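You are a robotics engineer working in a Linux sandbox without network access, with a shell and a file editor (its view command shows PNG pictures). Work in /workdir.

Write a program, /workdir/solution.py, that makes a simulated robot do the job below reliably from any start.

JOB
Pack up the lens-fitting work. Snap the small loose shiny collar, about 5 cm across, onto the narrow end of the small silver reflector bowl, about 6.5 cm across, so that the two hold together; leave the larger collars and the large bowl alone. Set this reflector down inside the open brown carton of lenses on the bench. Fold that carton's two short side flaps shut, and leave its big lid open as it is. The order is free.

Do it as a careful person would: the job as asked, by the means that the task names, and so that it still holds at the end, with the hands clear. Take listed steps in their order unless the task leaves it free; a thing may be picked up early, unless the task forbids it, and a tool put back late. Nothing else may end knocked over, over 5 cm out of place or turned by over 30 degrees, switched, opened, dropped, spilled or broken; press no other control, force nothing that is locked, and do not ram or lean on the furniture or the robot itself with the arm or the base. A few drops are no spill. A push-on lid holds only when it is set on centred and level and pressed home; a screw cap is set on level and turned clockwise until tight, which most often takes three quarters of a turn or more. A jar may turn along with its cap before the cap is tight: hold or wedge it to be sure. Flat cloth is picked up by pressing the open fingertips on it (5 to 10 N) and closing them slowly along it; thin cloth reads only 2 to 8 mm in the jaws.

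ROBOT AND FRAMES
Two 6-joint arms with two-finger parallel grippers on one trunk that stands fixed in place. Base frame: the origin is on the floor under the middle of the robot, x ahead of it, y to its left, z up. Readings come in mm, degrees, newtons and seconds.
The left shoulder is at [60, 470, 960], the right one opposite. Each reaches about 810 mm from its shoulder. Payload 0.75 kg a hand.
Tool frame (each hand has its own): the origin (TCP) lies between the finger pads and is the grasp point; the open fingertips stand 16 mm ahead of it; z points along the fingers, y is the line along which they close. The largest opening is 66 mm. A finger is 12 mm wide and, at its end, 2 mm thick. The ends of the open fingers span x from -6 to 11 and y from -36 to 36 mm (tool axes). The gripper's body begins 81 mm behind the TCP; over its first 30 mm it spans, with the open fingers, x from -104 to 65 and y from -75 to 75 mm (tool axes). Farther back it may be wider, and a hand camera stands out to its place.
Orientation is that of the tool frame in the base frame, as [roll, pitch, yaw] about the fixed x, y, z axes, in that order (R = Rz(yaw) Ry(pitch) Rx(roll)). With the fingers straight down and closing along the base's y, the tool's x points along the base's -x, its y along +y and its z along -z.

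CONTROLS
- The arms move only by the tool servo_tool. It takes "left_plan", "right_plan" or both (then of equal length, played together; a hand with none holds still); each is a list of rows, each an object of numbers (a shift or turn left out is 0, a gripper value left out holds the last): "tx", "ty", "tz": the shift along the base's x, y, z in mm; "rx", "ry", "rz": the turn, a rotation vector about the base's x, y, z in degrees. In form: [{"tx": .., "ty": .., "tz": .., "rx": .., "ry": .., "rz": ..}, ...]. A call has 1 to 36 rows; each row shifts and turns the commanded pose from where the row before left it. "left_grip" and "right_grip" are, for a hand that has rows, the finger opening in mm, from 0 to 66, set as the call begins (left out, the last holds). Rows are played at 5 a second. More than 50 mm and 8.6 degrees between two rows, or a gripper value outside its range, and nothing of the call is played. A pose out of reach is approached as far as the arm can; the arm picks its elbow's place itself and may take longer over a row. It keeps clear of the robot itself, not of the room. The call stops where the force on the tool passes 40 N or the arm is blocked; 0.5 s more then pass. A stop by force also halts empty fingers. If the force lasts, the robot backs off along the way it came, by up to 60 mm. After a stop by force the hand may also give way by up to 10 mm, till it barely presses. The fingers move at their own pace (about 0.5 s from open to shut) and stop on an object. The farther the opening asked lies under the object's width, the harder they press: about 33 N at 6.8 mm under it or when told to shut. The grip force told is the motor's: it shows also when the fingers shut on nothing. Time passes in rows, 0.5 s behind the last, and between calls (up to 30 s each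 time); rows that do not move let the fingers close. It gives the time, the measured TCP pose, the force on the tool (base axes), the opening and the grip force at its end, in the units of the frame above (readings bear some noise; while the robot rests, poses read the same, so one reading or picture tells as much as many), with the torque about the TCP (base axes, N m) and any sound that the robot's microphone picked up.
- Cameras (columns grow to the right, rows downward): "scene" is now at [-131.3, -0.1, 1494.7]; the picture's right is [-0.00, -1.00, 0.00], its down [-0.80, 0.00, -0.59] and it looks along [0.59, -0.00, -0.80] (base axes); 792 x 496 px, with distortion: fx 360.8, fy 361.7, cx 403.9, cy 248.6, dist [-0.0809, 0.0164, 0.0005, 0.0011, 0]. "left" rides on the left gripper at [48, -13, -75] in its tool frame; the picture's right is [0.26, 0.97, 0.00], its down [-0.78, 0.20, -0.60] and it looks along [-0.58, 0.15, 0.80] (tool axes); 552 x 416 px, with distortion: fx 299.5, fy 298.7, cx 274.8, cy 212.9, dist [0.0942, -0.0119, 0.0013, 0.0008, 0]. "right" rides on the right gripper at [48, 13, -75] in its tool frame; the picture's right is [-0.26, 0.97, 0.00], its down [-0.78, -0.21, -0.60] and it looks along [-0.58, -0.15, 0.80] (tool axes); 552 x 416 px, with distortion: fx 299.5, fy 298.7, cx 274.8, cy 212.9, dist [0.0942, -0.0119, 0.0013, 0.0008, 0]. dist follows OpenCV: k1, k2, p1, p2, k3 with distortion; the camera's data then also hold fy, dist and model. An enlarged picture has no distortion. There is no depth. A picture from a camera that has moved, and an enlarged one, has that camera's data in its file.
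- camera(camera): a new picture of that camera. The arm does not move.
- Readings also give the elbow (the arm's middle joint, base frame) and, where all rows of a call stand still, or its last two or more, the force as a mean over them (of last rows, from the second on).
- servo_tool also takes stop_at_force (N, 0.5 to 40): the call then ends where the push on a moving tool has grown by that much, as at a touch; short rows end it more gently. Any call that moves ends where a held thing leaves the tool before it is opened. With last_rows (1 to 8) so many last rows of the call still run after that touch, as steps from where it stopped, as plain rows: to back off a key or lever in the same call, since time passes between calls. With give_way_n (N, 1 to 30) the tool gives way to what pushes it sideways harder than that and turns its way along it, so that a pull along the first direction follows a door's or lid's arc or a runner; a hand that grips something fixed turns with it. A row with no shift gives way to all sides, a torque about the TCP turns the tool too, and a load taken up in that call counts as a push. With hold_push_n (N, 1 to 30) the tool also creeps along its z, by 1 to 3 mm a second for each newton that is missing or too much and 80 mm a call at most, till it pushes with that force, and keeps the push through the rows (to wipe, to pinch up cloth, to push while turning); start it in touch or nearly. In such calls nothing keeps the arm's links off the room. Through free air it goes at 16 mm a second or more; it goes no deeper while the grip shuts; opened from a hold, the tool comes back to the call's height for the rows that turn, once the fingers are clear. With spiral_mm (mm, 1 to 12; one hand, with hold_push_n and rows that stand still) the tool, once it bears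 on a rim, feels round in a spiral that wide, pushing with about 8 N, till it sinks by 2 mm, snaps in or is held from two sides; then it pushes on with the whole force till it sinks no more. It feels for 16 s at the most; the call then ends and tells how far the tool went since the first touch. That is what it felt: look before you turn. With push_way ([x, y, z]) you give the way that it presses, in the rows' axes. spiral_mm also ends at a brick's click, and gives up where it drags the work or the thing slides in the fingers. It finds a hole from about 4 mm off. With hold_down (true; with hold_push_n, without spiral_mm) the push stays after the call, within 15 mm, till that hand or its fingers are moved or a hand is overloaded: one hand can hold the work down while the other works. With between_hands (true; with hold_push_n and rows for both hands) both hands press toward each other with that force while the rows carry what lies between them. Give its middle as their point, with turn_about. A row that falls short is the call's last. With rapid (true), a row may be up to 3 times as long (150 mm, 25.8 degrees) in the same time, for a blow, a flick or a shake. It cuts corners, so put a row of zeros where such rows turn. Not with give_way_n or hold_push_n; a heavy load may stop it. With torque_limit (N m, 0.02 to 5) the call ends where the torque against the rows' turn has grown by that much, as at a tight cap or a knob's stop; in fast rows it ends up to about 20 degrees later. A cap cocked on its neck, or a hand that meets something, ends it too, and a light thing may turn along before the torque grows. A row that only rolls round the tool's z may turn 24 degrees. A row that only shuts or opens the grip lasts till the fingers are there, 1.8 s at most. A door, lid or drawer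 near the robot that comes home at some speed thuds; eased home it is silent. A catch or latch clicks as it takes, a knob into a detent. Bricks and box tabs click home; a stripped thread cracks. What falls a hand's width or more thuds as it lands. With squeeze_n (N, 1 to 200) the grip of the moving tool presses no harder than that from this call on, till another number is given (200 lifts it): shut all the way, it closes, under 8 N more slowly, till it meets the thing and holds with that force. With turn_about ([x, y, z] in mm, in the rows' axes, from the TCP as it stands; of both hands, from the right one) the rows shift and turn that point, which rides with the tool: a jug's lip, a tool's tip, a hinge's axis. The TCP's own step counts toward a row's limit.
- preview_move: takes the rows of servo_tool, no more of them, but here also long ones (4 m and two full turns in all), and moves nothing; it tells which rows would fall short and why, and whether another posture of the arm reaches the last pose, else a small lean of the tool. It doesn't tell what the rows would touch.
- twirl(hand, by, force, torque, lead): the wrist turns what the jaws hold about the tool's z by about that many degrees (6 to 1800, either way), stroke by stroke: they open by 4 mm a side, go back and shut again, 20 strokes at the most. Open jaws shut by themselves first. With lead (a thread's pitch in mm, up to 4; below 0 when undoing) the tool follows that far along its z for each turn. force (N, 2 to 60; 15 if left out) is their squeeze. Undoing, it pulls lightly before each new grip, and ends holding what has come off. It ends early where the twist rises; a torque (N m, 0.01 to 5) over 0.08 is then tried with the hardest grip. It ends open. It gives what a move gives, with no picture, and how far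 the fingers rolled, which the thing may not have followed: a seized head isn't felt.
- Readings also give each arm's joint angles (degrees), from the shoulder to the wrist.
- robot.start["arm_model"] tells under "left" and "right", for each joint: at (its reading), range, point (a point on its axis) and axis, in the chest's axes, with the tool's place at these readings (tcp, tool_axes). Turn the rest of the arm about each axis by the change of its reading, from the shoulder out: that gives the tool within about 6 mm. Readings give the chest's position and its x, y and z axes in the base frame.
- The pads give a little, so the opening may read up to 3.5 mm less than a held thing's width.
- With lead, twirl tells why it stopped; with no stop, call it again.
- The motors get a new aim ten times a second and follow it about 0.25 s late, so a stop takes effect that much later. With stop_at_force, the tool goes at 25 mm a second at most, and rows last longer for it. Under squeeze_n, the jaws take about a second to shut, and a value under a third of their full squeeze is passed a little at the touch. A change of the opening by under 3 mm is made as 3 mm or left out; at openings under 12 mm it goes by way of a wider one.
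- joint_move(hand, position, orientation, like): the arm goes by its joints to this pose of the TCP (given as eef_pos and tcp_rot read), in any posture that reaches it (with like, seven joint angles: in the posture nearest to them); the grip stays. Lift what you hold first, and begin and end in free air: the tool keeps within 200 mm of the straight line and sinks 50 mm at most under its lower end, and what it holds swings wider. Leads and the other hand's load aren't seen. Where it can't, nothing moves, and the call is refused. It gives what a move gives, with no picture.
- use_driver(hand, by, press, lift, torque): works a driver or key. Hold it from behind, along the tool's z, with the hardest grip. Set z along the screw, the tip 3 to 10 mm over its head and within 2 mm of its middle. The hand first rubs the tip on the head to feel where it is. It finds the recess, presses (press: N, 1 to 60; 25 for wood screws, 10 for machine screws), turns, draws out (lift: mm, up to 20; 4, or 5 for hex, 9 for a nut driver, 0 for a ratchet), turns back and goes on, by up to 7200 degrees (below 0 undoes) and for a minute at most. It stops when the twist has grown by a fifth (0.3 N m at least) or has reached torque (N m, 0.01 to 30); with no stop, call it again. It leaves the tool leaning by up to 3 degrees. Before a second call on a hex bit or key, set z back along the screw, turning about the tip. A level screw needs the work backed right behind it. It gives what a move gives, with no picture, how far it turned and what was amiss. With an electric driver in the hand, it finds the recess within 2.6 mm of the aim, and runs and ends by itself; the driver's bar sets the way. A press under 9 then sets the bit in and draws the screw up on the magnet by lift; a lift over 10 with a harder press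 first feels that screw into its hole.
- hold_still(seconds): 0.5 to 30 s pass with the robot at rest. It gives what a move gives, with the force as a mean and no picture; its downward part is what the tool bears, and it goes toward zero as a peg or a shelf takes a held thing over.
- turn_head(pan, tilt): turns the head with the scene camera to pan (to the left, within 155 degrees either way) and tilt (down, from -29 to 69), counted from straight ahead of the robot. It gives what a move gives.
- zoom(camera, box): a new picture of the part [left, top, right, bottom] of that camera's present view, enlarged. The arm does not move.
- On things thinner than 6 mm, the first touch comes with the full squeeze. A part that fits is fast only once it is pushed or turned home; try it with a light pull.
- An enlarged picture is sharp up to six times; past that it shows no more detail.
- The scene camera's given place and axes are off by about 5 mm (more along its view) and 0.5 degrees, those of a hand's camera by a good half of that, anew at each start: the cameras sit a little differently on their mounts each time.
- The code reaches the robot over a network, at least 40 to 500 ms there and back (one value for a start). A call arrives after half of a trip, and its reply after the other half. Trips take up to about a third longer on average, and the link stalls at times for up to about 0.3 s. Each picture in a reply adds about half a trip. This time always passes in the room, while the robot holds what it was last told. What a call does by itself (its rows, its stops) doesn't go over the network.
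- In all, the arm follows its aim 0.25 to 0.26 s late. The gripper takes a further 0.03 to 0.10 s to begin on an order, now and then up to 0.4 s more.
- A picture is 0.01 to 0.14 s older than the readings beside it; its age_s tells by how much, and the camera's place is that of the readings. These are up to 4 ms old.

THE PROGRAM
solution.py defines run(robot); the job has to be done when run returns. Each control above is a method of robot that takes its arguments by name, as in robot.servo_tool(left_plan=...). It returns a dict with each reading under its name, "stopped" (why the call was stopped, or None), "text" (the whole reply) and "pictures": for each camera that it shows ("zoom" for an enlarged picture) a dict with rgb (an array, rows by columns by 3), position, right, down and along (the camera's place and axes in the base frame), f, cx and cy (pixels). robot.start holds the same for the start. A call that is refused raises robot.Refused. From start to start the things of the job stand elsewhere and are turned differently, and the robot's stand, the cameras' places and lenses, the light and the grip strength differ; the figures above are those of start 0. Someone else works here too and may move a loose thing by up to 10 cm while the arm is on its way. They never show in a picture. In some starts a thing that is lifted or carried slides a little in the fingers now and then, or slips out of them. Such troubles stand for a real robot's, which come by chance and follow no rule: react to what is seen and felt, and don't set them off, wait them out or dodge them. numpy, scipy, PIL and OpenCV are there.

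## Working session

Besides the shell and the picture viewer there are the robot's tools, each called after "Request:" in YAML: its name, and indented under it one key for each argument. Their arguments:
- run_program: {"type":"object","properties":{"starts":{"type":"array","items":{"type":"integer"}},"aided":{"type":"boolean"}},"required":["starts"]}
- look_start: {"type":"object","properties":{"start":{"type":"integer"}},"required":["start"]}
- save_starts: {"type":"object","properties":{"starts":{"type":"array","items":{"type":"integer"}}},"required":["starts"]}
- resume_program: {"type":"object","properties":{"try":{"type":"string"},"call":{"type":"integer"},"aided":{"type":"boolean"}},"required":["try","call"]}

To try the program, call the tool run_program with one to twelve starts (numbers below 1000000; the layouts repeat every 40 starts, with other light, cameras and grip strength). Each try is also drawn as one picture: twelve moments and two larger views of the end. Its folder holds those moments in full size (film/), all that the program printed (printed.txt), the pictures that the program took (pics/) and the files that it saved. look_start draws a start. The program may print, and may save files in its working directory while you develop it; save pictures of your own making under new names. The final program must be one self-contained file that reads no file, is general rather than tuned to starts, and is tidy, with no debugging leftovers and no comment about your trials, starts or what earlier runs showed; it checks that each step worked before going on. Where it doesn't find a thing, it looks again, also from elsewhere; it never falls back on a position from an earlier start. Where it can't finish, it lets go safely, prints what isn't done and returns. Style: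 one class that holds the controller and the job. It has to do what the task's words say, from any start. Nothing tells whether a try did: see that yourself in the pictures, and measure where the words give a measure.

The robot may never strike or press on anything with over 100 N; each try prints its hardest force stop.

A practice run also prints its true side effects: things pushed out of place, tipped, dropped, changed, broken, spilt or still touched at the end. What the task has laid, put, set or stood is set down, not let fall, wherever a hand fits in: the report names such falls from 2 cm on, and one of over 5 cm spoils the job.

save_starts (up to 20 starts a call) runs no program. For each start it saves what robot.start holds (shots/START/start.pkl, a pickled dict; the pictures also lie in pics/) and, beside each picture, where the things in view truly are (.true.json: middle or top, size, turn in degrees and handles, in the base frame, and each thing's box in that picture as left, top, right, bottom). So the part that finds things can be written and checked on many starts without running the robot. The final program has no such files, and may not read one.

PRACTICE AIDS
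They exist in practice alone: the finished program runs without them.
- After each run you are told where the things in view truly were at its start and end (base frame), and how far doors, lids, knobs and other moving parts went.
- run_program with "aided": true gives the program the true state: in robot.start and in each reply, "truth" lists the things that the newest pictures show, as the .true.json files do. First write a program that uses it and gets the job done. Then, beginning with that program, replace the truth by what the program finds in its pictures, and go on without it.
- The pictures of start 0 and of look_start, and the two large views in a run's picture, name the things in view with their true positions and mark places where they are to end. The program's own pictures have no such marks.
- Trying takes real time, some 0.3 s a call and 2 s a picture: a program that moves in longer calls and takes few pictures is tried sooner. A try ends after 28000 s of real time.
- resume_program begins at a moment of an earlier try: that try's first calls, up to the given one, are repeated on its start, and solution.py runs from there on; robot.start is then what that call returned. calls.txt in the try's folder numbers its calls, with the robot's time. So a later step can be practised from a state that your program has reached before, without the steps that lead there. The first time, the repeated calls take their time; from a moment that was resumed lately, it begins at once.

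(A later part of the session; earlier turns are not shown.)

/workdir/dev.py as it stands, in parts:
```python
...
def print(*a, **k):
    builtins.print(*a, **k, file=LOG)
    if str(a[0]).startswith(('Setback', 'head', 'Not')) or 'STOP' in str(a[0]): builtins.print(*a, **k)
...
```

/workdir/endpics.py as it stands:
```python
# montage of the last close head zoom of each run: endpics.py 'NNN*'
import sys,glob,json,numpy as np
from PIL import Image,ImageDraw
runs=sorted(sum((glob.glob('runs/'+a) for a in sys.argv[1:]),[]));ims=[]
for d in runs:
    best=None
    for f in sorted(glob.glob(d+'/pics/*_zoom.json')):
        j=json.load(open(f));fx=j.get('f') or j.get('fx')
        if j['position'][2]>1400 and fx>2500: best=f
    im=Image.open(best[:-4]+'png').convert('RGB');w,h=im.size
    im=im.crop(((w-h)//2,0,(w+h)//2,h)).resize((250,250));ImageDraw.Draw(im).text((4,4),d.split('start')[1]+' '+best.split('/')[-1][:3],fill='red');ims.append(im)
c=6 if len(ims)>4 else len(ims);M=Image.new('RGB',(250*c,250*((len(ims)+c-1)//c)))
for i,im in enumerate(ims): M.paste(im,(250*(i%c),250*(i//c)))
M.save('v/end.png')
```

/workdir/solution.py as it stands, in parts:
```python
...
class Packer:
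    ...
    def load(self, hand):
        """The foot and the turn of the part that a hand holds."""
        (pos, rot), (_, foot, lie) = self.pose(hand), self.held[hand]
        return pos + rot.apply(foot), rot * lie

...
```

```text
truly, at the start (base frame, mm): reflector bowl middle [579.0, 159.0, 776.0], turned -4.0 degrees; lens carton top [462.0, -68.0, 764.0], turned -90.0 degrees; right dust flap middle [428.0, -255.0, 870.0], turned to 196.1 degrees (shut 0.0, open 190.0); left dust flap middle [495.0, 121.0, 869.0], turned to 193.4 degrees (shut 0.0, open 190.0); lens carton lid middle [330.0, -44.0, 819.0], turned to 232.2 degrees (shut 0.0, open 190.0); lens middle [407.0, -134.0, 787.0], turned -76.0 degrees; tuck flap middle [263.0, -33.0, 754.0], turned to 38.0 degrees (shut 0.0, open 100.0); lens carton middle [462.0, -68.0, 820.0], turned -100.0 degrees; tissue paper middle [434.0, -50.0, 786.0], its own corners [[410.0, -20.0, 779.0], [407.0, -75.0, 792.0], [457.0, -77.0, 796.0], [460.0, -22.0, 780.0]], 100% lying open; tissue paper middle [470.0, -110.0, 793.0], its own corners [[427.0, -94.0, 793.0], [444.0, -148.0, 792.0], [512.0, -126.0, 791.0], [495.0, -72.0, 793.0]], 100% lying open; tissue paper middle [470.0, -160.0, 790.0], its own corners [[425.0, -136.0, 798.0], [431.0, -182.0, 770.0], [515.0, -185.0, 785.0], [509.0, -129.0, 788.0]], 92% lying open; tissue paper middle [473.0, -166.0, 794.0], its own corners [[437.0, -136.0, 799.0], [430.0, -187.0, 788.0], [509.0, -192.0, 778.0], [516.0, -146.0, 800.0]], 94% lying open; lens middle [466.0, -95.0, 778.0], turned -64.0 degrees; lens middle [464.0, -94.0, 775.0], turned -89.0 degrees; tissue paper middle [487.0, -25.0, 786.0], its own corners [[444.0, 13.0, 784.0], [438.0, -47.0, 800.0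], [531.0, -63.0, 790.0], [538.0, 1.0, 785.0]], 96% lying open; tissue paper middle [494.0, -26.0, 790.0], its own corners [[489.0, 25.0, 788.0], [442.0, -23.0, 790.0], [500.0, -75.0, 793.0], [546.0, -30.0, 785.0]], 99% lying open
truly, at the end (base frame, mm): reflector bowl middle [489.0, -124.0, 809.0], turned -175.0 degrees; lens carton top [463.0, -66.0, 764.0], turned -90.0 degrees; right dust flap middle [444.0, -170.0, 882.0], turned to -0.0 degrees (shut 0.0, open 190.0); left dust flap middle [481.0, 41.0, 880.0], turned to -0.0 degrees (shut 0.0, open 190.0); right direction switch middle [504.0, -418.0, 1143.0], slid to -0.0 (shut 0.0, open 10.0); electric screwdriver middle [526.0, -405.0, 1085.0], turned -60.0 degrees; right start lever middle [538.0, -426.0, 1057.0], turned to -0.0 degrees (shut 0.0, open 4.0); right torque collar middle [525.0, -405.0, 971.0], turned to 60.0 degrees (shut 0.0, open 200.0); right driver bit middle [524.0, -405.0, 917.0], turned to -0.0 degrees (shut 0.0, open 360.0); tissue paper middle [463.0, -315.0, 762.0], its own corners [[424.0, -296.0, 762.0], [445.0, -355.0, 762.0], [503.0, -333.0, 762.0], [482.0, -275.0, 762.0]], 100% lying open
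truly, parts that move: right dust flap turns from 0 (shut) to 190 (open) degrees: 196.1 at the start, -0 to 198.7 on the way, -0 at the end; left dust flap turns from 0 (shut) to 190 (open) degrees: 193.4 at the start, -0 to 193.4 on the way, -0 at the end; lens carton lid turns from 0 (shut) to 190 (open) degrees: 232.2 at the start, 232.2 to 233.8 on the way, 233.8 at the end; tuck flap turns from 0 (shut) to 100 (open) degrees: 38 at the start, 38 to 38 on the way, 38 at the end; right direction switch slides from 0 (shut) to 10 (open) mm: -0 at the start, -0 to -0 on the way, -0 at the end; right torque collar turns from 0 (shut) to 200 (open) degrees: 60 at the start, 60 to 60 on the way, 60 at the end; right driver bit turns from 0 (shut) to 360 (open) degrees: -0 at the start, -0 to -0 on the way, -0 at the end; right start lever turns from 0 (shut) to 4 (open) degrees: -0 at the start, -0 to -0 on the way, -0 at the end

start 347: the program ran to its end; ended at 474 s after 336 calls; force stops 0; side effects: none; picture: runs/039_start347/film.png
truly, at the start (base frame, mm): reflector bowl middle [604.0, 317.0, 776.0], turned 47.0 degrees; lens carton top [512.0, -118.0, 764.0], turned -90.0 degrees; right dust flap middle [478.0, -305.0, 870.0], turned to 196.1 degrees (shut 0.0, open 190.0); left dust flap middle [545.0, 71.0, 869.0], turned to 193.4 degrees (shut 0.0, open 190.0); lens carton lid middle [380.0, -94.0, 819.0], turned to 232.2 degrees (shut 0.0, open 190.0); lens middle [455.0, -184.0, 790.0], turned -83.0 degrees; tuck flap middle [313.0, -83.0, 754.0], turned to 38.0 degrees (shut 0.0, open 100.0); lens carton middle [512.0, -118.0, 820.0], turned -100.0 degrees; tissue paper middle [484.0, -100.0, 786.0], its own corners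 [[460.0, -70.0, 779.0], [457.0, -125.0, 792.0], [507.0, -127.0, 796.0], [510.0, -72.0, 780.0]], 100% lying open; tissue paper middle [520.0, -160.0, 793.0], its own corners [[477.0, -144.0, 793.0], [494.0, -198.0, 792.0], [562.0, -176.0, 791.0], [545.0, -122.0, 793.0]], 100% lying open; tissue paper middle [520.0, -210.0, 790.0], its own corners [[475.0, -186.0, 798.0], [481.0, -232.0, 770.0], [565.0, -235.0, 785.0], [559.0, -179.0, 788.0]], 92% lying open; tissue paper middle [523.0, -216.0, 794.0], its own corners [[487.0, -186.0, 799.0], [480.0, -237.0, 788.0], [559.0, -242.0, 778.0], [566.0, -196.0, 800.0]], 94% lying open; right direction switch middle [554.0, -468.0, 1143.0], slid to -0.0 (shut 0.0, open 10.0); electric screwdriver middle [576.0, -455.0, 1085.0], turned -60.0 degrees; tissue paper middle [537.0, -75.0, 786.0], its own corners [[494.0, -37.0, 784.0], [488.0, -97.0, 800.0], [581.0, -113.0, 790.0], [588.0, -49.0, 785.0]], 96% lying open; tissue paper middle [544.0, -76.0, 790.0], its own corners [[539.0, -25.0, 788.0], [492.0, -73.0, 790.0], [550.0, -125.0, 793.0], [596.0, -80.0, 785.0]], 99% lying open
truly, at the end (base frame, mm): reflector bowl middle [525.0, -183.0, 809.0], turned 12.0 degrees; right dust flap middle [492.0, -222.0, 882.0], turned to -0.0 degrees (shut 0.0, open 190.0); left dust flap middle [530.0, -11.0, 880.0], turned to -0.0 degrees (shut 0.0, open 190.0); right direction switch middle [554.0, -468.0, 1143.0], slid to -0.0 (shut 0.0, open 10.0); electric screwdriver middle [576.0, -455.0, 1085.0], turned -60.0 degrees; right start lever middle [588.0, -476.0, 1057.0], turned to -0.0 degrees (shut 0.0, open 4.0); right torque collar middle [575.0, -455.0, 971.0], turned to 60.0 degrees (shut 0.0, open 200.0); right driver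 bit middle [574.0, -455.0, 917.0], turned to -0.0 degrees (shut 0.0, open 360.0); tissue paper middle [513.0, -365.0, 762.0], its own corners [[474.0, -346.0, 762.0], [495.0, -405.0, 762.0], [553.0, -383.0, 762.0], [532.0, -325.0, 762.0]], 100% lying open; lens carton lid middle [381.0, -94.0, 817.0], turned to 233.9 degrees (shut 0.0, open 190.0)
truly, parts that move: right dust flap turns from 0 (shut) to 190 (open) degrees: 196.1 at the start, -0 to 197.3 on the way, -0 at the end; left dust flap turns from 0 (shut) to 190 (open) degrees: 193.4 at the start, -0 to 193.4 on the way, -0 at the end; lens carton lid turns from 0 (shut) to 190 (open) degrees: 232.2 at the start, 232.2 to 233.9 on the way, 233.9 at the end; tuck flap turns from 0 (shut) to 100 (open) degrees: 38 at the start, 38 to 38 on the way, 38 at the end; right direction switch slides from 0 (shut) to 10 (open) mm: -0 at the start, -0 to -0 on the way, -0 at the end; right torque collar turns from 0 (shut) to 200 (open) degrees: 60 at the start, 60 to 60 on the way, 60 at the end; right driver bit turns from 0 (shut) to 360 (open) degrees: -0 at the start, -0 to -0 on the way, -0 at the end; right start lever turns from 0 (shut) to 4 (open) degrees: -0 at the start, -0 to -0 on the way, -0 at the end

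start 360: the program ran to its end; ended at 548 s after 333 calls; force stops 0; side effects: none; picture: runs/039_start360/film.png
truly, at the start (base frame, mm): reflector bowl middle [622.0, 203.0, 776.0], turned 97.0 degrees; lens carton top [462.0, -68.0, 764.0], turned -90.0 degrees; right dust flap middle [428.0, -255.0, 870.0], turned to 196.1 degrees (shut 0.0, open 190.0); left dust flap middle [495.0, 121.0, 869.0], turned to 193.4 degrees (shut 0.0, open 190.0); lens carton lid middle [330.0, -44.0, 819.0], turned to 232.2 degrees (shut 0.0, open 190.0); tuck flap middle [263.0, -33.0, 754.0], turned to 38.0 degrees (shut 0.0, open 100.0); lens carton middle [462.0, -68.0, 820.0], turned -100.0 degrees; tissue paper middle [434.0, -50.0, 786.0], its own corners [[410.0, -20.0, 779.0], [407.0, -75.0, 792.0], [457.0, -77.0, 796.0], [460.0, -22.0, 780.0]], 100% lying open; tissue paper middle [470.0, -110.0, 793.0], its own corners [[427.0, -94.0, 793.0], [444.0, -148.0, 792.0], [512.0, -126.0, 791.0], [495.0, -72.0, 793.0]], 100% lying open; tissue paper middle [470.0, -160.0, 790.0], its own corners [[425.0, -136.0, 798.0], [431.0, -182.0, 770.0], [515.0, -185.0, 785.0], [509.0, -129.0, 788.0]], 92% lying open; tissue paper middle [473.0, -166.0, 794.0], its own corners [[437.0, -136.0, 799.0], [430.0, -187.0, 788.0], [509.0, -192.0, 778.0], [516.0, -146.0, 800.0]], 94% lying open; lens middle [455.0, -143.0, 772.0], turned -63.0 degrees; tissue paper middle [487.0, -25.0, 786.0], its own corners [[444.0, 13.0, 784.0], [438.0, -47.0, 800.0], [531.0, -63.0, 790.0], [538.0, 1.0, 785.0]], 96% lying open; tissue paper middle [494.0, -26.0, 790.0], its own corners [[489.0, 25.0, 788.0], [442.0, -23.0, 790.0], [500.0, -75.0, 793.0], [546.0, -30.0, 785.0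]], 99% lying open; tissue paper middle [488.0, -20.0, 782.0], its own corners [[432.0, -7.0, 778.0], [463.0, -66.0, 799.0], [545.0, -35.0, 784.0], [514.0, 29.0, 774.0]], 99% lying open; lens middle [511.0, -101.0, 790.0], turned -21.0 degrees
truly, at the end (base frame, mm): reflector bowl middle [485.0, -104.0, 809.0], turned -163.0 degrees; right dust flap middle [446.0, -168.0, 882.0], turned to -0.0 degrees (shut 0.0, open 190.0); left dust flap middle [483.0, 42.0, 880.0], turned to -0.0 degrees (shut 0.0, open 190.0); right direction switch middle [504.0, -418.0, 1143.0], slid to -0.0 (shut 0.0, open 10.0); electric screwdriver middle [526.0, -405.0, 1085.0], turned -60.0 degrees; right start lever middle [538.0, -426.0, 1057.0], turned to -0.0 degrees (shut 0.0, open 4.0); right torque collar middle [525.0, -405.0, 971.0], turned to 60.0 degrees (shut 0.0, open 200.0); right driver bit middle [524.0, -405.0, 917.0], turned to -0.0 degrees (shut 0.0, open 360.0); tissue paper middle [463.0, -315.0, 762.0], its own corners [[424.0, -296.0, 762.0], [445.0, -355.0, 762.0], [503.0, -333.0, 762.0], [482.0, -275.0, 762.0]], 100% lying open
truly, parts that move: right dust flap turns from 0 (shut) to 190 (open) degrees: 196.1 at the start, -0 to 197.5 on the way, -0 at the end; left dust flap turns from 0 (shut) to 190 (open) degrees: 193.4 at the start, -0 to 193.4 on the way, -0 at the end; lens carton lid turns from 0 (shut) to 190 (open) degrees: 232.2 at the start, 232.2 to 234 on the way, 234 at the end; tuck flap turns from 0 (shut) to 100 (open) degrees: 38 at the start, 38 to 38 on the way, 38 at the end; right direction switch slides from 0 (shut) to 10 (open) mm: -0 at the start, -0 to -0 on the way, -0 at the end; right torque collar turns from 0 (shut)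 to 200 (open) degrees: 60 at the start, 60 to 60 on the way, 60 at the end; right driver bit turns from 0 (shut) to 360 (open) degrees: -0 at the start, -0 to -0 on the way, -0 at the end; right start lever turns from 0 (shut) to 4 (open) degrees: -0 at the start, -0 to -0 on the way, -0 at the end

start 362: the program ran to its end; ended at 554 s after 327 calls; force stops 0; side effects: none; picture: runs/039_start362/film.png
truly, at the start (base frame, mm): reflector bowl middle [563.0, 169.0, 776.0], turned -139.0 degrees; lens carton top [412.0, -118.0, 764.0], turned -90.0 degrees; right dust flap middle [378.0, -305.0, 870.0], turned to 196.1 degrees (shut 0.0, open 190.0); left dust flap middle [445.0, 71.0, 869.0], turned to 193.4 degrees (shut 0.0, open 190.0); lens carton lid middle [280.0, -94.0, 819.0], turned to 232.2 degrees (shut 0.0, open 190.0); yellow screwdriver middle [512.0, 791.0, 771.0], turned 12.0 degrees; lens middle [355.0, -184.0, 790.0], turned -83.0 degrees; lens middle [365.0, -135.0, 787.0], turned -73.0 degrees; lens middle [357.0, -184.0, 787.0], turned -76.0 degrees; lens carton middle [412.0, -117.0, 820.0], turned -100.0 degrees; lens middle [365.0, -137.0, 784.0], turned -78.0 degrees; lens middle [357.0, -185.0, 784.0], turned -87.0 degrees; lens middle [366.0, -135.0, 781.0], turned -77.0 degrees; lens middle [355.0, -183.0, 781.0], turned -23.0 degrees; tissue paper middle [384.0, -99.0, 786.0], its own corners [[360.0, -70.0, 779.0], [357.0, -125.0, 792.0], [407.0, -127.0, 796.0], [410.0, -72.0, 780.0]], 100% lying open; lens middle [365.0, -136.0, 778.0], turned -4.0 degrees
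truly, at the end (base frame, mm): reflector bowl middle [423.0, -168.0, 810.0], turned -162.0 degrees; right dust flap middle [394.0, -221.0, 882.0], turned to -0.0 degrees (shut 0.0, open 190.0); left dust flap middle [431.0, -11.0, 880.0], turned to -0.0 degrees (shut 0.0, open 190.0); right direction switch middle [454.0, -468.0, 1143.0], slid to -0.0 (shut 0.0, open 10.0); electric screwdriver middle [476.0, -455.0, 1085.0], turned -60.0 degrees; right start lever middle [488.0, -476.0, 1057.0], turned to -0.0 degrees (shut 0.0, open 4.0); right torque collar middle [475.0, -455.0, 971.0], turned to 60.0 degrees (shut 0.0, open 200.0); right driver bit middle [475.0, -455.0, 917.0], turned to -0.0 degrees (shut 0.0, open 360.0); tissue paper middle [414.0, -365.0, 762.0], its own corners [[374.0, -346.0, 762.0], [395.0, -405.0, 762.0], [453.0, -383.0, 762.0], [432.0, -325.0, 762.0]], 100% lying open; lens middle [356.0, -182.0, 790.0], turned -83.0 degrees; lens middle [358.0, -182.0, 787.0], turned -76.0 degrees; tissue paper middle [422.0, -215.0, 792.0], its own corners [[385.0, -185.0, 793.0], [380.0, -239.0, 794.0], [459.0, -242.0, 780.0], [464.0, -193.0, 792.0]], 100% lying open; lens middle [358.0, -183.0, 784.0], turned -87.0 degrees; reflector collar middle [424.0, -168.0, 832.0], turned 128.0 degrees; lens middle [356.0, -182.0, 781.0], turned -23.0 degrees; tissue paper middle [419.0, -210.0, 789.0], its own corners [[373.0, -186.0, 792.0], [380.0, -237.0, 775.0], [464.0, -235.0, 785.0], [458.0, -177.0, 789.0]], 100% lying open
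truly, parts that move: right dust flap turns from 0 (shut) to 190 (open) degrees: 196.1 at the start, -0 to 197.5 on the way, -0 at the end; left dust flap turns from 0 (shut) to 190 (open) degrees: 193.4 at the start, -0 to 193.4 on the way, -0 at the end; lens carton lid turns from 0 (shut) to 190 (open) degrees: 232.2 at the start, 232.2 to 233.1 on the way, 233.1 at the end; right direction switch slides from 0 (shut) to 10 (open) mm: -0 at the start, -0 to -0 on the way, -0 at the end; right torque collar turns from 0 (shut) to 200 (open) degrees: 60 at the start, 60 to 60 on the way, 60 at the end; right driver bit turns from 0 (shut) to 360 (open) degrees: -0 at the start, -0 to -0 on the way, -0 at the end; right start lever turns from 0 (shut) to 4 (open) degrees: -0 at the start, -0 to -0 on the way, -0 at the end

start 366: the program ran to its end; ended at 516 s after 313 calls; force stops 0; side effects: none; picture: runs/039_start366/film.png
truly, at the start (base frame, mm): lens carton top [462.0, -68.0, 764.0], turned -90.0 degrees; right dust flap middle [428.0, -255.0, 870.0], turned to 196.1 degrees (shut 0.0, open 190.0); left dust flap middle [495.0, 121.0, 869.0], turned to 193.4 degrees (shut 0.0, open 190.0); lens carton lid middle [330.0, -44.0, 819.0], turned to 232.2 degrees (shut 0.0, open 190.0); tuck flap middle [263.0, -33.0, 754.0], turned to 38.0 degrees (shut 0.0, open 100.0); lens carton middle [462.0, -68.0, 820.0], turned -100.0 degrees; tissue paper middle [434.0, -50.0, 786.0], its own corners [[410.0, -20.0, 779.0], [407.0, -75.0, 792.0], [457.0, -77.0, 796.0], [460.0, -22.0, 780.0]], 100% lying open; tissue paper middle [470.0, -110.0, 793.0], its own corners [[427.0, -94.0, 793.0], [444.0, -148.0, 792.0], [512.0, -126.0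, 791.0], [495.0, -72.0, 793.0]], 100% lying open; tissue paper middle [470.0, -160.0, 790.0], its own corners [[425.0, -136.0, 798.0], [431.0, -182.0, 770.0], [515.0, -185.0, 785.0], [509.0, -129.0, 788.0]], 92% lying open; tissue paper middle [473.0, -166.0, 794.0], its own corners [[437.0, -136.0, 799.0], [430.0, -187.0, 788.0], [509.0, -192.0, 778.0], [516.0, -146.0, 800.0]], 94% lying open; tissue paper middle [487.0, -25.0, 786.0], its own corners [[444.0, 13.0, 784.0], [438.0, -47.0, 800.0], [531.0, -63.0, 790.0], [538.0, 1.0, 785.0]], 96% lying open; tissue paper middle [494.0, -26.0, 790.0], its own corners [[489.0, 25.0, 788.0], [442.0, -23.0, 790.0], [500.0, -75.0, 793.0], [546.0, -30.0, 785.0]], 99% lying open; tissue paper middle [488.0, -20.0, 782.0], its own corners [[432.0, -7.0, 778.0], [463.0, -66.0, 799.0], [545.0, -35.0, 784.0], [514.0, 29.0, 774.0]], 99% lying open; lens middle [511.0, -101.0, 790.0], turned -21.0 degrees; lens middle [511.0, -104.0, 787.0], turned -67.0 degrees; lens middle [491.0, -198.0, 776.0], turned -36.0 degrees
truly, at the end (base frame, mm): reflector bowl middle [485.0, -95.0, 809.0], turned 2.0 degrees; right dust flap middle [443.0, -172.0, 882.0], turned to -0.0 degrees (shut 0.0, open 190.0); left dust flap middle [480.0, 38.0, 880.0], turned to -0.0 degrees (shut 0.0, open 190.0); right direction switch middle [504.0, -418.0, 1143.0], slid to -0.0 (shut 0.0, open 10.0); electric screwdriver middle [526.0, -405.0, 1085.0], turned -60.0 degrees; right start lever middle [538.0, -426.0, 1057.0], turned to -0.0 degrees (shut 0.0, open 4.0); right torque collar middle [525.0, -405.0, 971.0], turned to 60.0 degrees (shut 0.0, open 200.0); right driver bit middle [524.0, -405.0, 917.0], turned to -0.0 degrees (shut 0.0, open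 360.0); tissue paper middle [463.0, -315.0, 762.0], its own corners [[424.0, -296.0, 762.0], [445.0, -355.0, 762.0], [503.0, -333.0, 762.0], [482.0, -275.0, 762.0]], 100% lying open; tissue paper middle [510.0, 256.0, 762.0], its own corners [[501.0, 253.0, 764.0], [506.0, 247.0, 760.0], [519.0, 258.0, 760.0], [513.0, 265.0, 760.0]], 100% lying open
truly, parts that move: right dust flap turns from 0 (shut) to 190 (open) degrees: 196.1 at the start, -0 to 197.6 on the way, -0 at the end; left dust flap turns from 0 (shut) to 190 (open) degrees: 193.4 at the start, -0 to 193.4 on the way, -0 at the end; lens carton lid turns from 0 (shut) to 190 (open) degrees: 232.2 at the start, 232.2 to 234.1 on the way, 234.1 at the end; tuck flap turns from 0 (shut) to 100 (open) degrees: 38 at the start, 38 to 38 on the way, 38 at the end; right direction switch slides from 0 (shut) to 10 (open) mm: -0 at the start, -0 to -0 on the way, -0 at the end; right driver bit turns from 0 (shut) to 360 (open) degrees: -0 at the start, -0 to -0 on the way, -0 at the end; right torque collar turns from 0 (shut) to 200 (open) degrees: 60 at the start, 60 to 60 on the way, 60 at the end; right start lever turns from 0 (shut) to 4 (open) degrees: -0 at the start, -0 to -0 on the way, -0 at the end

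start 371: the program ran to its end; ended at 524 s after 334 calls; force stops 0; side effects: none; picture: runs/039_start371/film.png
truly, at the start (base frame, mm): reflector bowl middle [647.0, 276.0, 776.0], turned -116.0 degrees; lens carton top [412.0, -118.0, 764.0], turned -90.0 degrees; right dust flap middle [378.0, -305.0, 870.0], turned to 196.1 degrees (shut 0.0, open 190.0); left dust flap middle [445.0, 71.0, 869.0], turned to 193.4 degrees (shut 0.0, open 190.0); lens carton lid middle [280.0, -94.0, 819.0], turned to 232.2 degrees (shut 0.0, open 190.0); yellow screwdriver middle [512.0, 791.0, 771.0], turned 12.0 degrees; lens carton middle [412.0, -118.0, 820.0], turned -100.0 degrees; lens middle [365.0, -135.0, 787.0], turned -73.0 degrees; lens middle [355.0, -184.0, 790.0], turned -83.0 degrees; lens middle [365.0, -137.0, 784.0], turned -78.0 degrees; lens middle [357.0, -184.0, 787.0], turned -76.0 degrees; tissue paper middle [384.0, -100.0, 786.0], its own corners [[360.0, -70.0, 779.0], [357.0, -125.0, 792.0], [407.0, -127.0, 796.0], [410.0, -72.0, 780.0]], 100% lying open; lens middle [366.0, -135.0, 781.0], turned -77.0 degrees; lens middle [357.0, -185.0, 784.0], turned -87.0 degrees; lens middle [365.0, -136.0, 778.0], turned -4.0 degrees; lens middle [355.0, -184.0, 781.0], turned -23.0 degrees
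truly, at the end (base frame, mm): reflector bowl middle [431.0, -171.0, 809.0], turned -9.0 degrees; right dust flap middle [392.0, -220.0, 882.0], turned to -0.0 degrees (shut 0.0, open 190.0); left dust flap middle [431.0, -10.0, 880.0], turned to -0.0 degrees (shut 0.0, open 190.0); right direction switch middle [454.0, -468.0, 1143.0], slid to -0.0 (shut 0.0, open 10.0); electric screwdriver middle [476.0, -455.0, 1085.0], turned -60.0 degrees; right start lever middle [488.0, -476.0, 1057.0], turned to -0.0 degrees (shut 0.0, open 4.0); right torque collar middle [475.0, -455.0, 971.0], turned to 60.0 degrees (shut 0.0, open 200.0); right driver bit middle [474.0, -455.0, 917.0], turned to -0.0 degrees (shut 0.0, open 360.0); tissue paper middle [413.0, -365.0, 762.0], its own corners [[374.0, -346.0, 762.0], [395.0, -405.0, 762.0], [453.0, -383.0, 762.0], [432.0, -325.0, 762.0]], 100% lying open; lens middle [354.0, -181.0, 790.0], turned -83.0 degrees; lens middle [356.0, -181.0, 787.0], turned -76.0 degrees; tissue paper middle [416.0, -213.0, 792.0], its own corners [[379.0, -183.0, 794.0], [374.0, -236.0, 796.0], [452.0, -241.0, 782.0], [458.0, -190.0, 789.0]], 100% lying open; lens middle [356.0, -182.0, 784.0], turned -87.0 degrees; tissue paper middle [413.0, -208.0, 790.0], its own corners [[367.0, -184.0, 793.0], [374.0, -235.0, 777.0], [458.0, -232.0, 787.0], [451.0, -174.0, 788.0]], 98% lying open; lens middle [355.0, -181.0, 781.0], turned -24.0 degrees; reflector collar middle [432.0, -172.0, 832.0], turned 95.0 degrees
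truly, parts that move: right dust flap turns from 0 (shut) to 190 (open) degrees: 196.1 at the start, -0 to 198.2 on the way, -0 at the end; left dust flap turns from 0 (shut) to 190 (open) degrees: 193.4 at the start, -0 to 193.4 on the way, -0 at the end; lens carton lid turns from 0 (shut) to 190 (open) degrees: 232.2 at the start, 232.2 to 234.1 on the way, 234.1 at the end; right direction switch slides from 0 (shut) to 10 (open) mm: -0 at the start, -0 to -0 on the way, -0 at the end; right torque collar turns from 0 (shut) to 200 (open) degrees: 60 at the start, 60 to 60 on the way, 60 at the end; right driver bit turns from 0 (shut) to 360 (open) degrees: -0 at the start, -0 to -0 on the way, -0 at the end; right start lever turns from 0 (shut) to 4 (open) degrees: -0 at the start, -0 to -0 on the way, -0 at the end

start 393: the program ran to its end; ended at 449 s after 317 calls; force stops 0; side effects: none; picture: runs/039_start393/film.png
truly, at the start (base frame, mm): reflector bowl middle [609.0, 271.0, 776.0], turned -18.0 degrees; lens carton top [462.0, -168.0, 764.0], turned -90.0 degrees; right dust flap middle [428.0, -355.0, 870.0], turned to 196.1 degrees (shut 0.0, open 190.0); left dust flap middle [495.0, 21.0, 869.0], turned to 193.4 degrees (shut 0.0, open 190.0); lens carton lid middle [330.0, -144.0, 819.0], turned to 232.2 degrees (shut 0.0, open 190.0); lens middle [405.0, -234.0, 790.0], turned -83.0 degrees; lens middle [407.0, -234.0, 787.0], turned -76.0 degrees; lens middle [407.0, -235.0, 784.0], turned -87.0 degrees; lens carton middle [462.0, -168.0, 820.0], turned -100.0 degrees; lens middle [415.0, -185.0, 787.0], turned -73.0 degrees; lens middle [405.0, -234.0, 781.0], turned -23.0 degrees; lens middle [415.0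, -187.0, 784.0], turned -78.0 degrees; tissue paper middle [470.0, -210.0, 793.0], its own corners [[427.0, -194.0, 793.0], [444.0, -248.0, 792.0], [512.0, -226.0, 791.0], [495.0, -172.0, 793.0]], 100% lying open; lens middle [406.0, -235.0, 778.0], turned -66.0 degrees; lens middle [389.0, -279.0, 779.0], turned -59.0 degrees; tissue paper middle [473.0, -266.0, 794.0], its own corners [[437.0, -236.0, 799.0], [430.0, -287.0, 788.0], [509.0, -292.0, 778.0], [516.0, -246.0, 800.0]], 94% lying open
truly, at the end (base frame, mm): reflector bowl middle [477.0, -223.0, 809.0], turned -163.0 degrees; right dust flap middle [446.0, -269.0, 882.0], turned to -0.0 degrees (shut 0.0, open 190.0); left dust flap middle [481.0, -58.0, 880.0], turned to -0.0 degrees (shut 0.0, open 190.0); right direction switch middle [504.0, -518.0, 1143.0], slid to -0.0 (shut 0.0, open 10.0); electric screwdriver middle [526.0, -505.0, 1085.0], turned -60.0 degrees; right start lever middle [538.0, -526.0, 1057.0], turned to -0.0 degrees (shut 0.0, open 4.0); right torque collar middle [525.0, -505.0, 971.0], turned to 60.0 degrees (shut 0.0, open 200.0); right driver bit middle [524.0, -505.0, 917.0], turned to -0.0 degrees (shut 0.0, open 360.0); lens carton lid middle [334.0, -142.0, 817.0], turned to 233.8 degrees (shut 0.0, open 190.0); tissue paper middle [463.0, -415.0, 762.0], its own corners [[424.0, -396.0, 762.0], [445.0, -455.0, 762.0], [503.0, -433.0, 762.0], [482.0, -375.0, 762.0]], 100% lying open; reflector collar middle [478.0, -224.0, 832.0], turned 132.0 degrees; tissue paper middle [477.0, -258.0, 791.0], its own corners [[441.0, -226.0, 793.0], [434.0, -280.0, 791.0], [513.0, -287.0, 781.0], [520.0, -236.0, 791.0]], 100% lying open; tissue paper middle [473.0, -200.0, 794.0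], its own corners [[430.0, -186.0, 794.0], [449.0, -238.0, 792.0], [516.0, -214.0, 792.0], [497.0, -163.0, 798.0]], 100% lying open; tuck flap middle [269.0, -132.0, 751.0], turned to 38.6 degrees (shut 0.0, open 100.0); lens carton middle [464.0, -164.0, 820.0], turned -99.0 degrees
truly, parts that move: right dust flap turns from 0 (shut) to 190 (open) degrees: 196.1 at the start, -0 to 197.3 on the way, -0 at the end; left dust flap turns from 0 (shut) to 190 (open) degrees: 193.4 at the start, -0 to 193.4 on the way, -0 at the end; lens carton lid turns from 0 (shut) to 190 (open) degrees: 232.2 at the start, 232.2 to 233.8 on the way, 233.8 at the end; right direction switch slides from 0 (shut) to 10 (open) mm: -0 at the start, -0 to -0 on the way, -0 at the end; right torque collar turns from 0 (shut) to 200 (open) degrees: 60 at the start, 60 to 60 on the way, 60 at the end; right driver bit turns from 0 (shut) to 360 (open) degrees: -0 at the start, -0 to -0 on the way, -0 at the end; right start lever turns from 0 (shut) to 4 (open) degrees: -0 at the start, -0 to -0 on the way, -0 at the end; tuck flap turns from 0 (shut) to 100 (open) degrees: 38.6 at the start, 38.6 to 38.6 on the way, 38.6 at the end

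start 396: the program ran to its end; ended at 468 s after 305 calls; force stops 0; side effects: none; picture: runs/039_start396/film.png
truly, at the start (base frame, mm): reflector bowl middle [646.0, 267.0, 776.0], turned 100.0 degrees; lens carton top [412.0, -18.0, 764.0], turned -90.0 degrees; right dust flap middle [378.0, -205.0, 870.0], turned to 196.1 degrees (shut 0.0, open 190.0); left dust flap middle [445.0, 171.0, 869.0], turned to 193.4 degrees (shut 0.0, open 190.0); lens carton lid middle [280.0, 6.0, 819.0], turned to 232.2 degrees (shut 0.0, open 190.0); lens middle [355.0, -84.0, 790.0], turned -83.0 degrees; lens middle [357.0, -84.0, 787.0], turned -76.0 degrees; lens middle [357.0, -85.0, 784.0], turned -87.0 degrees; lens middle [365.0, -35.0, 787.0], turned -73.0 degrees; lens middle [355.0, -83.0, 781.0], turned -23.0 degrees; lens middle [365.0, -37.0, 784.0], turned -78.0 degrees; lens carton middle [412.0, -17.0, 820.0], turned -100.0 degrees; lens middle [356.0, -85.0, 778.0], turned -66.0 degrees; lens middle [339.0, -129.0, 779.0], turned -59.0 degrees; lens middle [366.0, -35.0, 781.0], turned -77.0 degrees; lens middle [356.0, -83.0, 775.0], turned -82.0 degrees
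truly, at the end (base frame, mm): reflector bowl middle [433.0, -67.0, 809.0], turned 17.0 degrees; lens carton top [415.0, -14.0, 764.0], turned -90.0 degrees; right dust flap middle [396.0, -118.0, 882.0], turned to -0.0 degrees (shut 0.0, open 190.0); left dust flap middle [432.0, 92.0, 880.0], turned to -0.0 degrees (shut 0.0, open 190.0); right direction switch middle [454.0, -368.0, 1143.0], slid to -0.0 (shut 0.0, open 10.0); electric screwdriver middle [476.0, -355.0, 1085.0], turned -60.0 degrees; right start lever middle [488.0, -376.0, 1057.0], turned to -0.0 degrees (shut 0.0, open 4.0); right torque collar middle [475.0, -355.0, 971.0], turned to 60.0 degrees (shut 0.0, open 200.0); right driver bit middle [475.0, -355.0, 917.0], turned to -0.0 degrees (shut 0.0, open 360.0); tissue paper middle [414.0, -265.0, 762.0], its own corners [[374.0, -246.0, 762.0], [395.0, -305.0, 762.0], [453.0, -283.0, 762.0], [432.0, -225.0, 762.0]], 100% lying open; tissue paper middle [460.0, 306.0, 762.0], its own corners [[451.0, 303.0, 764.0], [456.0, 297.0, 760.0], [469.0, 309.0, 760.0], [463.0, 315.0, 760.0]], 100% lying open
truly, parts that move: right dust flap turns from 0 (shut) to 190 (open) degrees: 196.1 at the start, -0 to 197.3 on the way, -0 at the end; left dust flap turns from 0 (shut) to 190 (open) degrees: 193.4 at the start, -0 to 193.4 on the way, -0 at the end; lens carton lid turns from 0 (shut) to 190 (open) degrees: 232.2 at the start, 232.2 to 233.7 on the way, 233.7 at the end; right direction switch slides from 0 (shut) to 10 (open) mm: -0 at the start, -0 to -0 on the way, -0 at the end; right torque collar turns from 0 (shut) to 200 (open) degrees: 60 at the start, 60 to 60 on the way, 60 at the end; right driver bit turns from 0 (shut) to 360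 (open) degrees: -0 at the start, -0 to -0 on the way, -0 at the end; right start lever turns from 0 (shut) to 4 (open) degrees: -0 at the start, -0 to -0 on the way, -0 at the end

start 399: the program ran to its end; ended at 466 s after 336 calls; force stops 0; side effects: none; picture: runs/039_start399/film.png
truly, at the start (base frame, mm): reflector bowl middle [545.0, 206.0, 776.0], turned -2.0 degrees; lens carton top [462.0, -68.0, 764.0], turned -90.0 degrees; right dust flap middle [428.0, -255.0, 870.0], turned to 196.1 degrees (shut 0.0, open 190.0); left dust flap middle [495.0, 121.0, 869.0], turned to 193.4 degrees (shut 0.0, open 190.0); lens carton lid middle [330.0, -44.0, 819.0], turned to 232.2 degrees (shut 0.0, open 190.0); lens middle [405.0, -134.0, 790.0], turned -83.0 degrees; lens middle [407.0, -134.0, 787.0], turned -76.0 degrees; lens middle [415.0, -85.0, 787.0], turned -73.0 degrees; lens middle [407.0, -135.0, 784.0], turned -87.0 degrees; tuck flap middle [263.0, -33.0, 754.0], turned to 38.0 degrees (shut 0.0, open 100.0); lens carton middle [462.0, -68.0, 820.0], turned -100.0 degrees; tissue paper middle [434.0, -50.0, 786.0], its own corners [[410.0, -20.0, 779.0], [407.0, -75.0, 792.0], [457.0, -77.0, 796.0], [460.0, -22.0, 780.0]], 100% lying open; tissue paper middle [470.0, -110.0, 793.0], its own corners [[427.0, -94.0, 793.0], [444.0, -148.0, 792.0], [512.0, -126.0, 791.0], [495.0, -72.0, 793.0]], 100% lying open; lens middle [463.0, -96.0, 787.0], turned -14.0 degrees; lens middle [464.0, -96.0, 781.0], turned -71.0 degrees; tissue paper middle [470.0, -160.0, 790.0], its own corners [[425.0, -136.0, 798.0], [431.0, -182.0, 770.0], [515.0, -185.0, 785.0], [509.0, -129.0, 788.0]], 92% lying open
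truly, at the end (base frame, mm): reflector bowl middle [487.0, -106.0, 809.0], turned 5.0 degrees; lens carton top [462.0, -68.0, 764.0], turned -90.0 degrees; right dust flap middle [443.0, -172.0, 882.0], turned to -0.0 degrees (shut 0.0, open 190.0); left dust flap middle [480.0, 38.0, 880.0], turned to -0.0 degrees (shut 0.0, open 190.0); right direction switch middle [504.0, -418.0, 1143.0], slid to -0.0 (shut 0.0, open 10.0); electric screwdriver middle [526.0, -405.0, 1085.0], turned -60.0 degrees; right start lever middle [538.0, -426.0, 1057.0], turned to -0.0 degrees (shut 0.0, open 4.0); right torque collar middle [525.0, -405.0, 971.0], turned to 60.0 degrees (shut 0.0, open 200.0); right driver bit middle [524.0, -405.0, 917.0], turned to -0.0 degrees (shut 0.0, open 360.0); tissue paper middle [463.0, -315.0, 762.0], its own corners [[424.0, -296.0, 762.0], [445.0, -355.0, 762.0], [503.0, -333.0, 762.0], [482.0, -275.0, 762.0]], 100% lying open; lens middle [405.0, -133.0, 790.0], turned -83.0 degrees
truly, parts that move: right dust flap turns from 0 (shut) to 190 (open) degrees: 196.1 at the start, -0 to 197.5 on the way, -0 at the end; left dust flap turns from 0 (shut) to 190 (open) degrees: 193.4 at the start, -0 to 193.4 on the way, -0 at the end; lens carton lid turns from 0 (shut) to 190 (open) degrees: 232.2 at the start, 232.2 to 234 on the way, 234 at the end; tuck flap turns from 0 (shut) to 100 (open) degrees: 38 at the start, 38 to 38 on the way, 38 at the end; right direction switch slides from 0 (shut) to 10 (open) mm: -0 at the start, -0 to -0 on the way, -0 at the end; right torque collar turns from 0 (shut) to 200 (open) degrees: 60 at the start, 60 to 60 on the way, 60 at the end; right driver bit turns from 0 (shut) to 360 (open) degrees: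 -0 at the start, -0 to -0 on the way, -0 at the end; right start lever turns from 0 (shut) to 4 (open) degrees: -0 at the start, -0 to -0 on the way, -0 at the end
```

```bash
cd /workdir; python3 endpics.py '039*'; cmp solution.py final3.py && echo same; grep -n -i -B4 -A2 "left the tool\|thud" runs/039_start341/calls.txt | cut -c1-260 | head -30; cat runs/039*/printed.txt; grep -l -i "thud" runs/039*/calls.txt; sed -n 80,84p runs/039_start341/calls.txt | cut -c1-250
```

```text
same
Setback: the bowl slipped out of the left hand
80 143.8 s zoom
81 146.6 s servo_tool
82 149.1 s servo_tool
83 151.6 s servo_tool
84 152.9 s servo_tool
```

View /workdir/v/end.png

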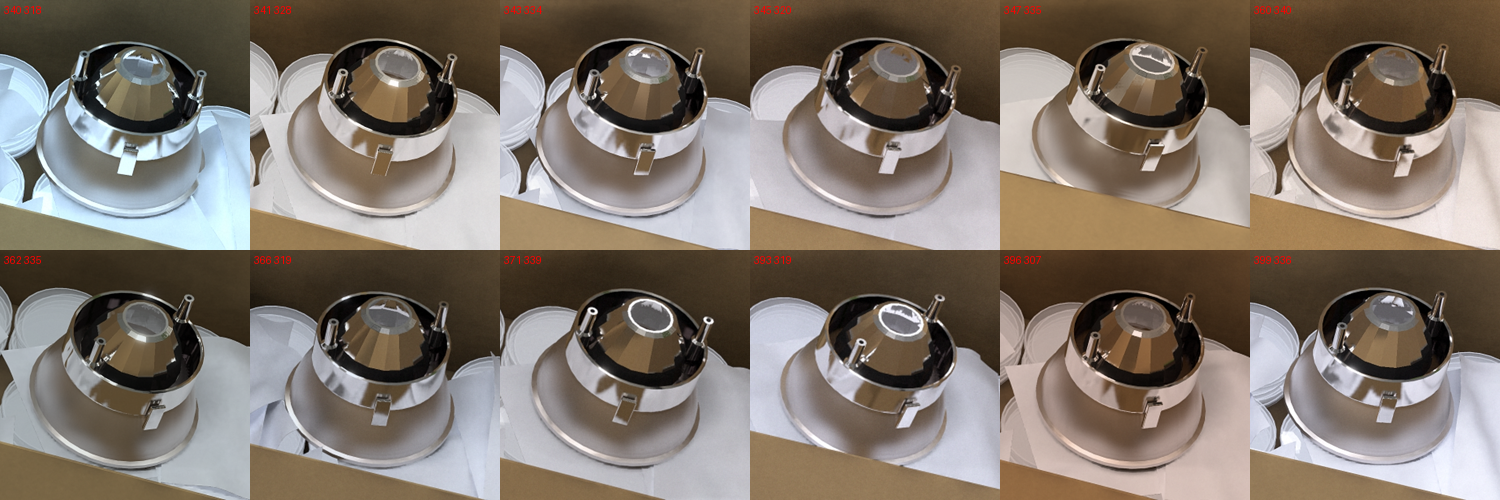

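View /workdir/runs/039_start341/film.png

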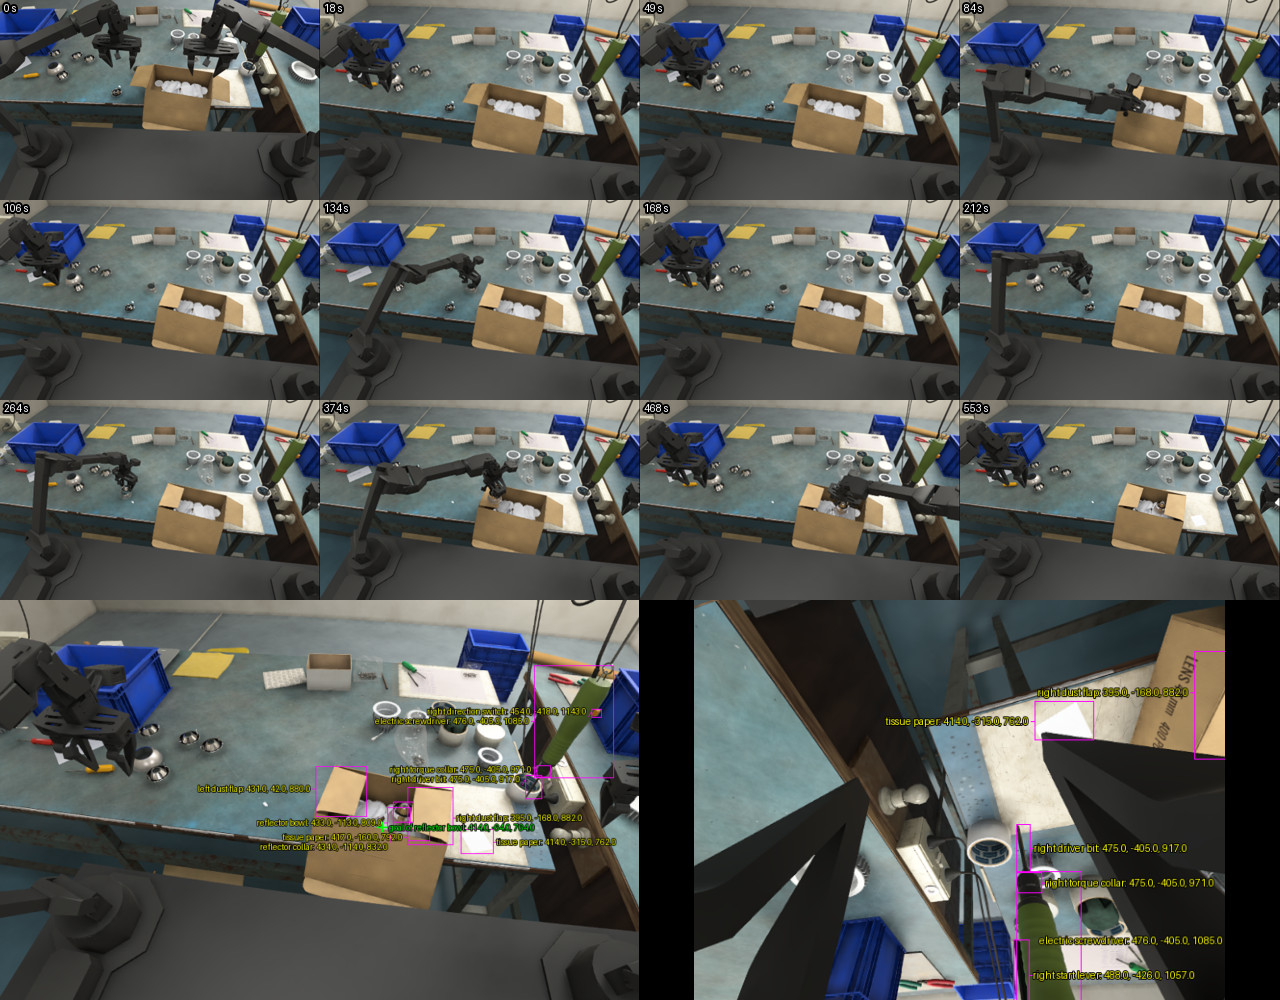

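```bash
cd /workdir && sed -n 72,96p runs/039_start341/calls.txt | tr '\n' ';'; echo; python3 - <<'E'
import json,glob
for f in sorted(glob.glob('runs/039_start341/pics/0[789]*.json'))[:16]:
    j=json.load(open(f)); print(f[-14:],[round(x) for x in j.get('position',[])])
E
grep -n "print(\|^import\|^from\|^class\|^def run\|note\|truth\|pickle" solution.py; python3 -m py_compile solution.py && echo compiles
```

```text
72 131.1 s servo_tool;73 131.5 s zoom;74 134.0 s servo_tool;75 135.3 s servo_tool;76 137.3 s servo_tool;77 138.6 s servo_tool;78 141.1 s servo_tool;79 143.4 s servo_tool;80 143.8 s zoom;81 146.6 s servo_tool;82 149.1 s servo_tool;83 151.6 s servo_tool;84 152.9 s servo_tool;85 155.2 s servo_tool;86 159.7 s servo_tool;87 160.0 s zoom;88 160.9 s zoom;89 161.4 s zoom;90 164.6 s zoom;91 165.4 s zoom;92 166.1 s zoom;93 168.4 s zoom;94 173.4 s servo_tool;95 174.9 s servo_tool;96 176.5 s servo_tool;
/076_zoom.json [-129, 11, 1499]
/078_zoom.json [-129, 11, 1499]
/079_zoom.json [-129, 11, 1499]
/081_zoom.json [-129, 11, 1499]
/082_zoom.json [-129, 11, 1499]
/083_zoom.json [-129, 11, 1499]
/084_zoom.json [-129, 11, 1499]
/085_zoom.json [-129, 11, 1499]
/091_zoom.json [509, 194, 894]
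/093_zoom.json [514, 194, 877]
6:import numpy as np
7:from scipy.ndimage import gaussian_filter, map_coordinates, maximum_filter
8:from scipy.spatial.transform import Rotation as Rot
343:class Packer:
973:            print('The reflector was left in the carton, but it cannot be made out there.')
1008:                print('Setback:', setback)
1011:        print('Not done:', '; '.join(step for step, done in steps.items() if not done))
1020:                print('Setback:', setback)
1027:def run(robot):
compiles
```

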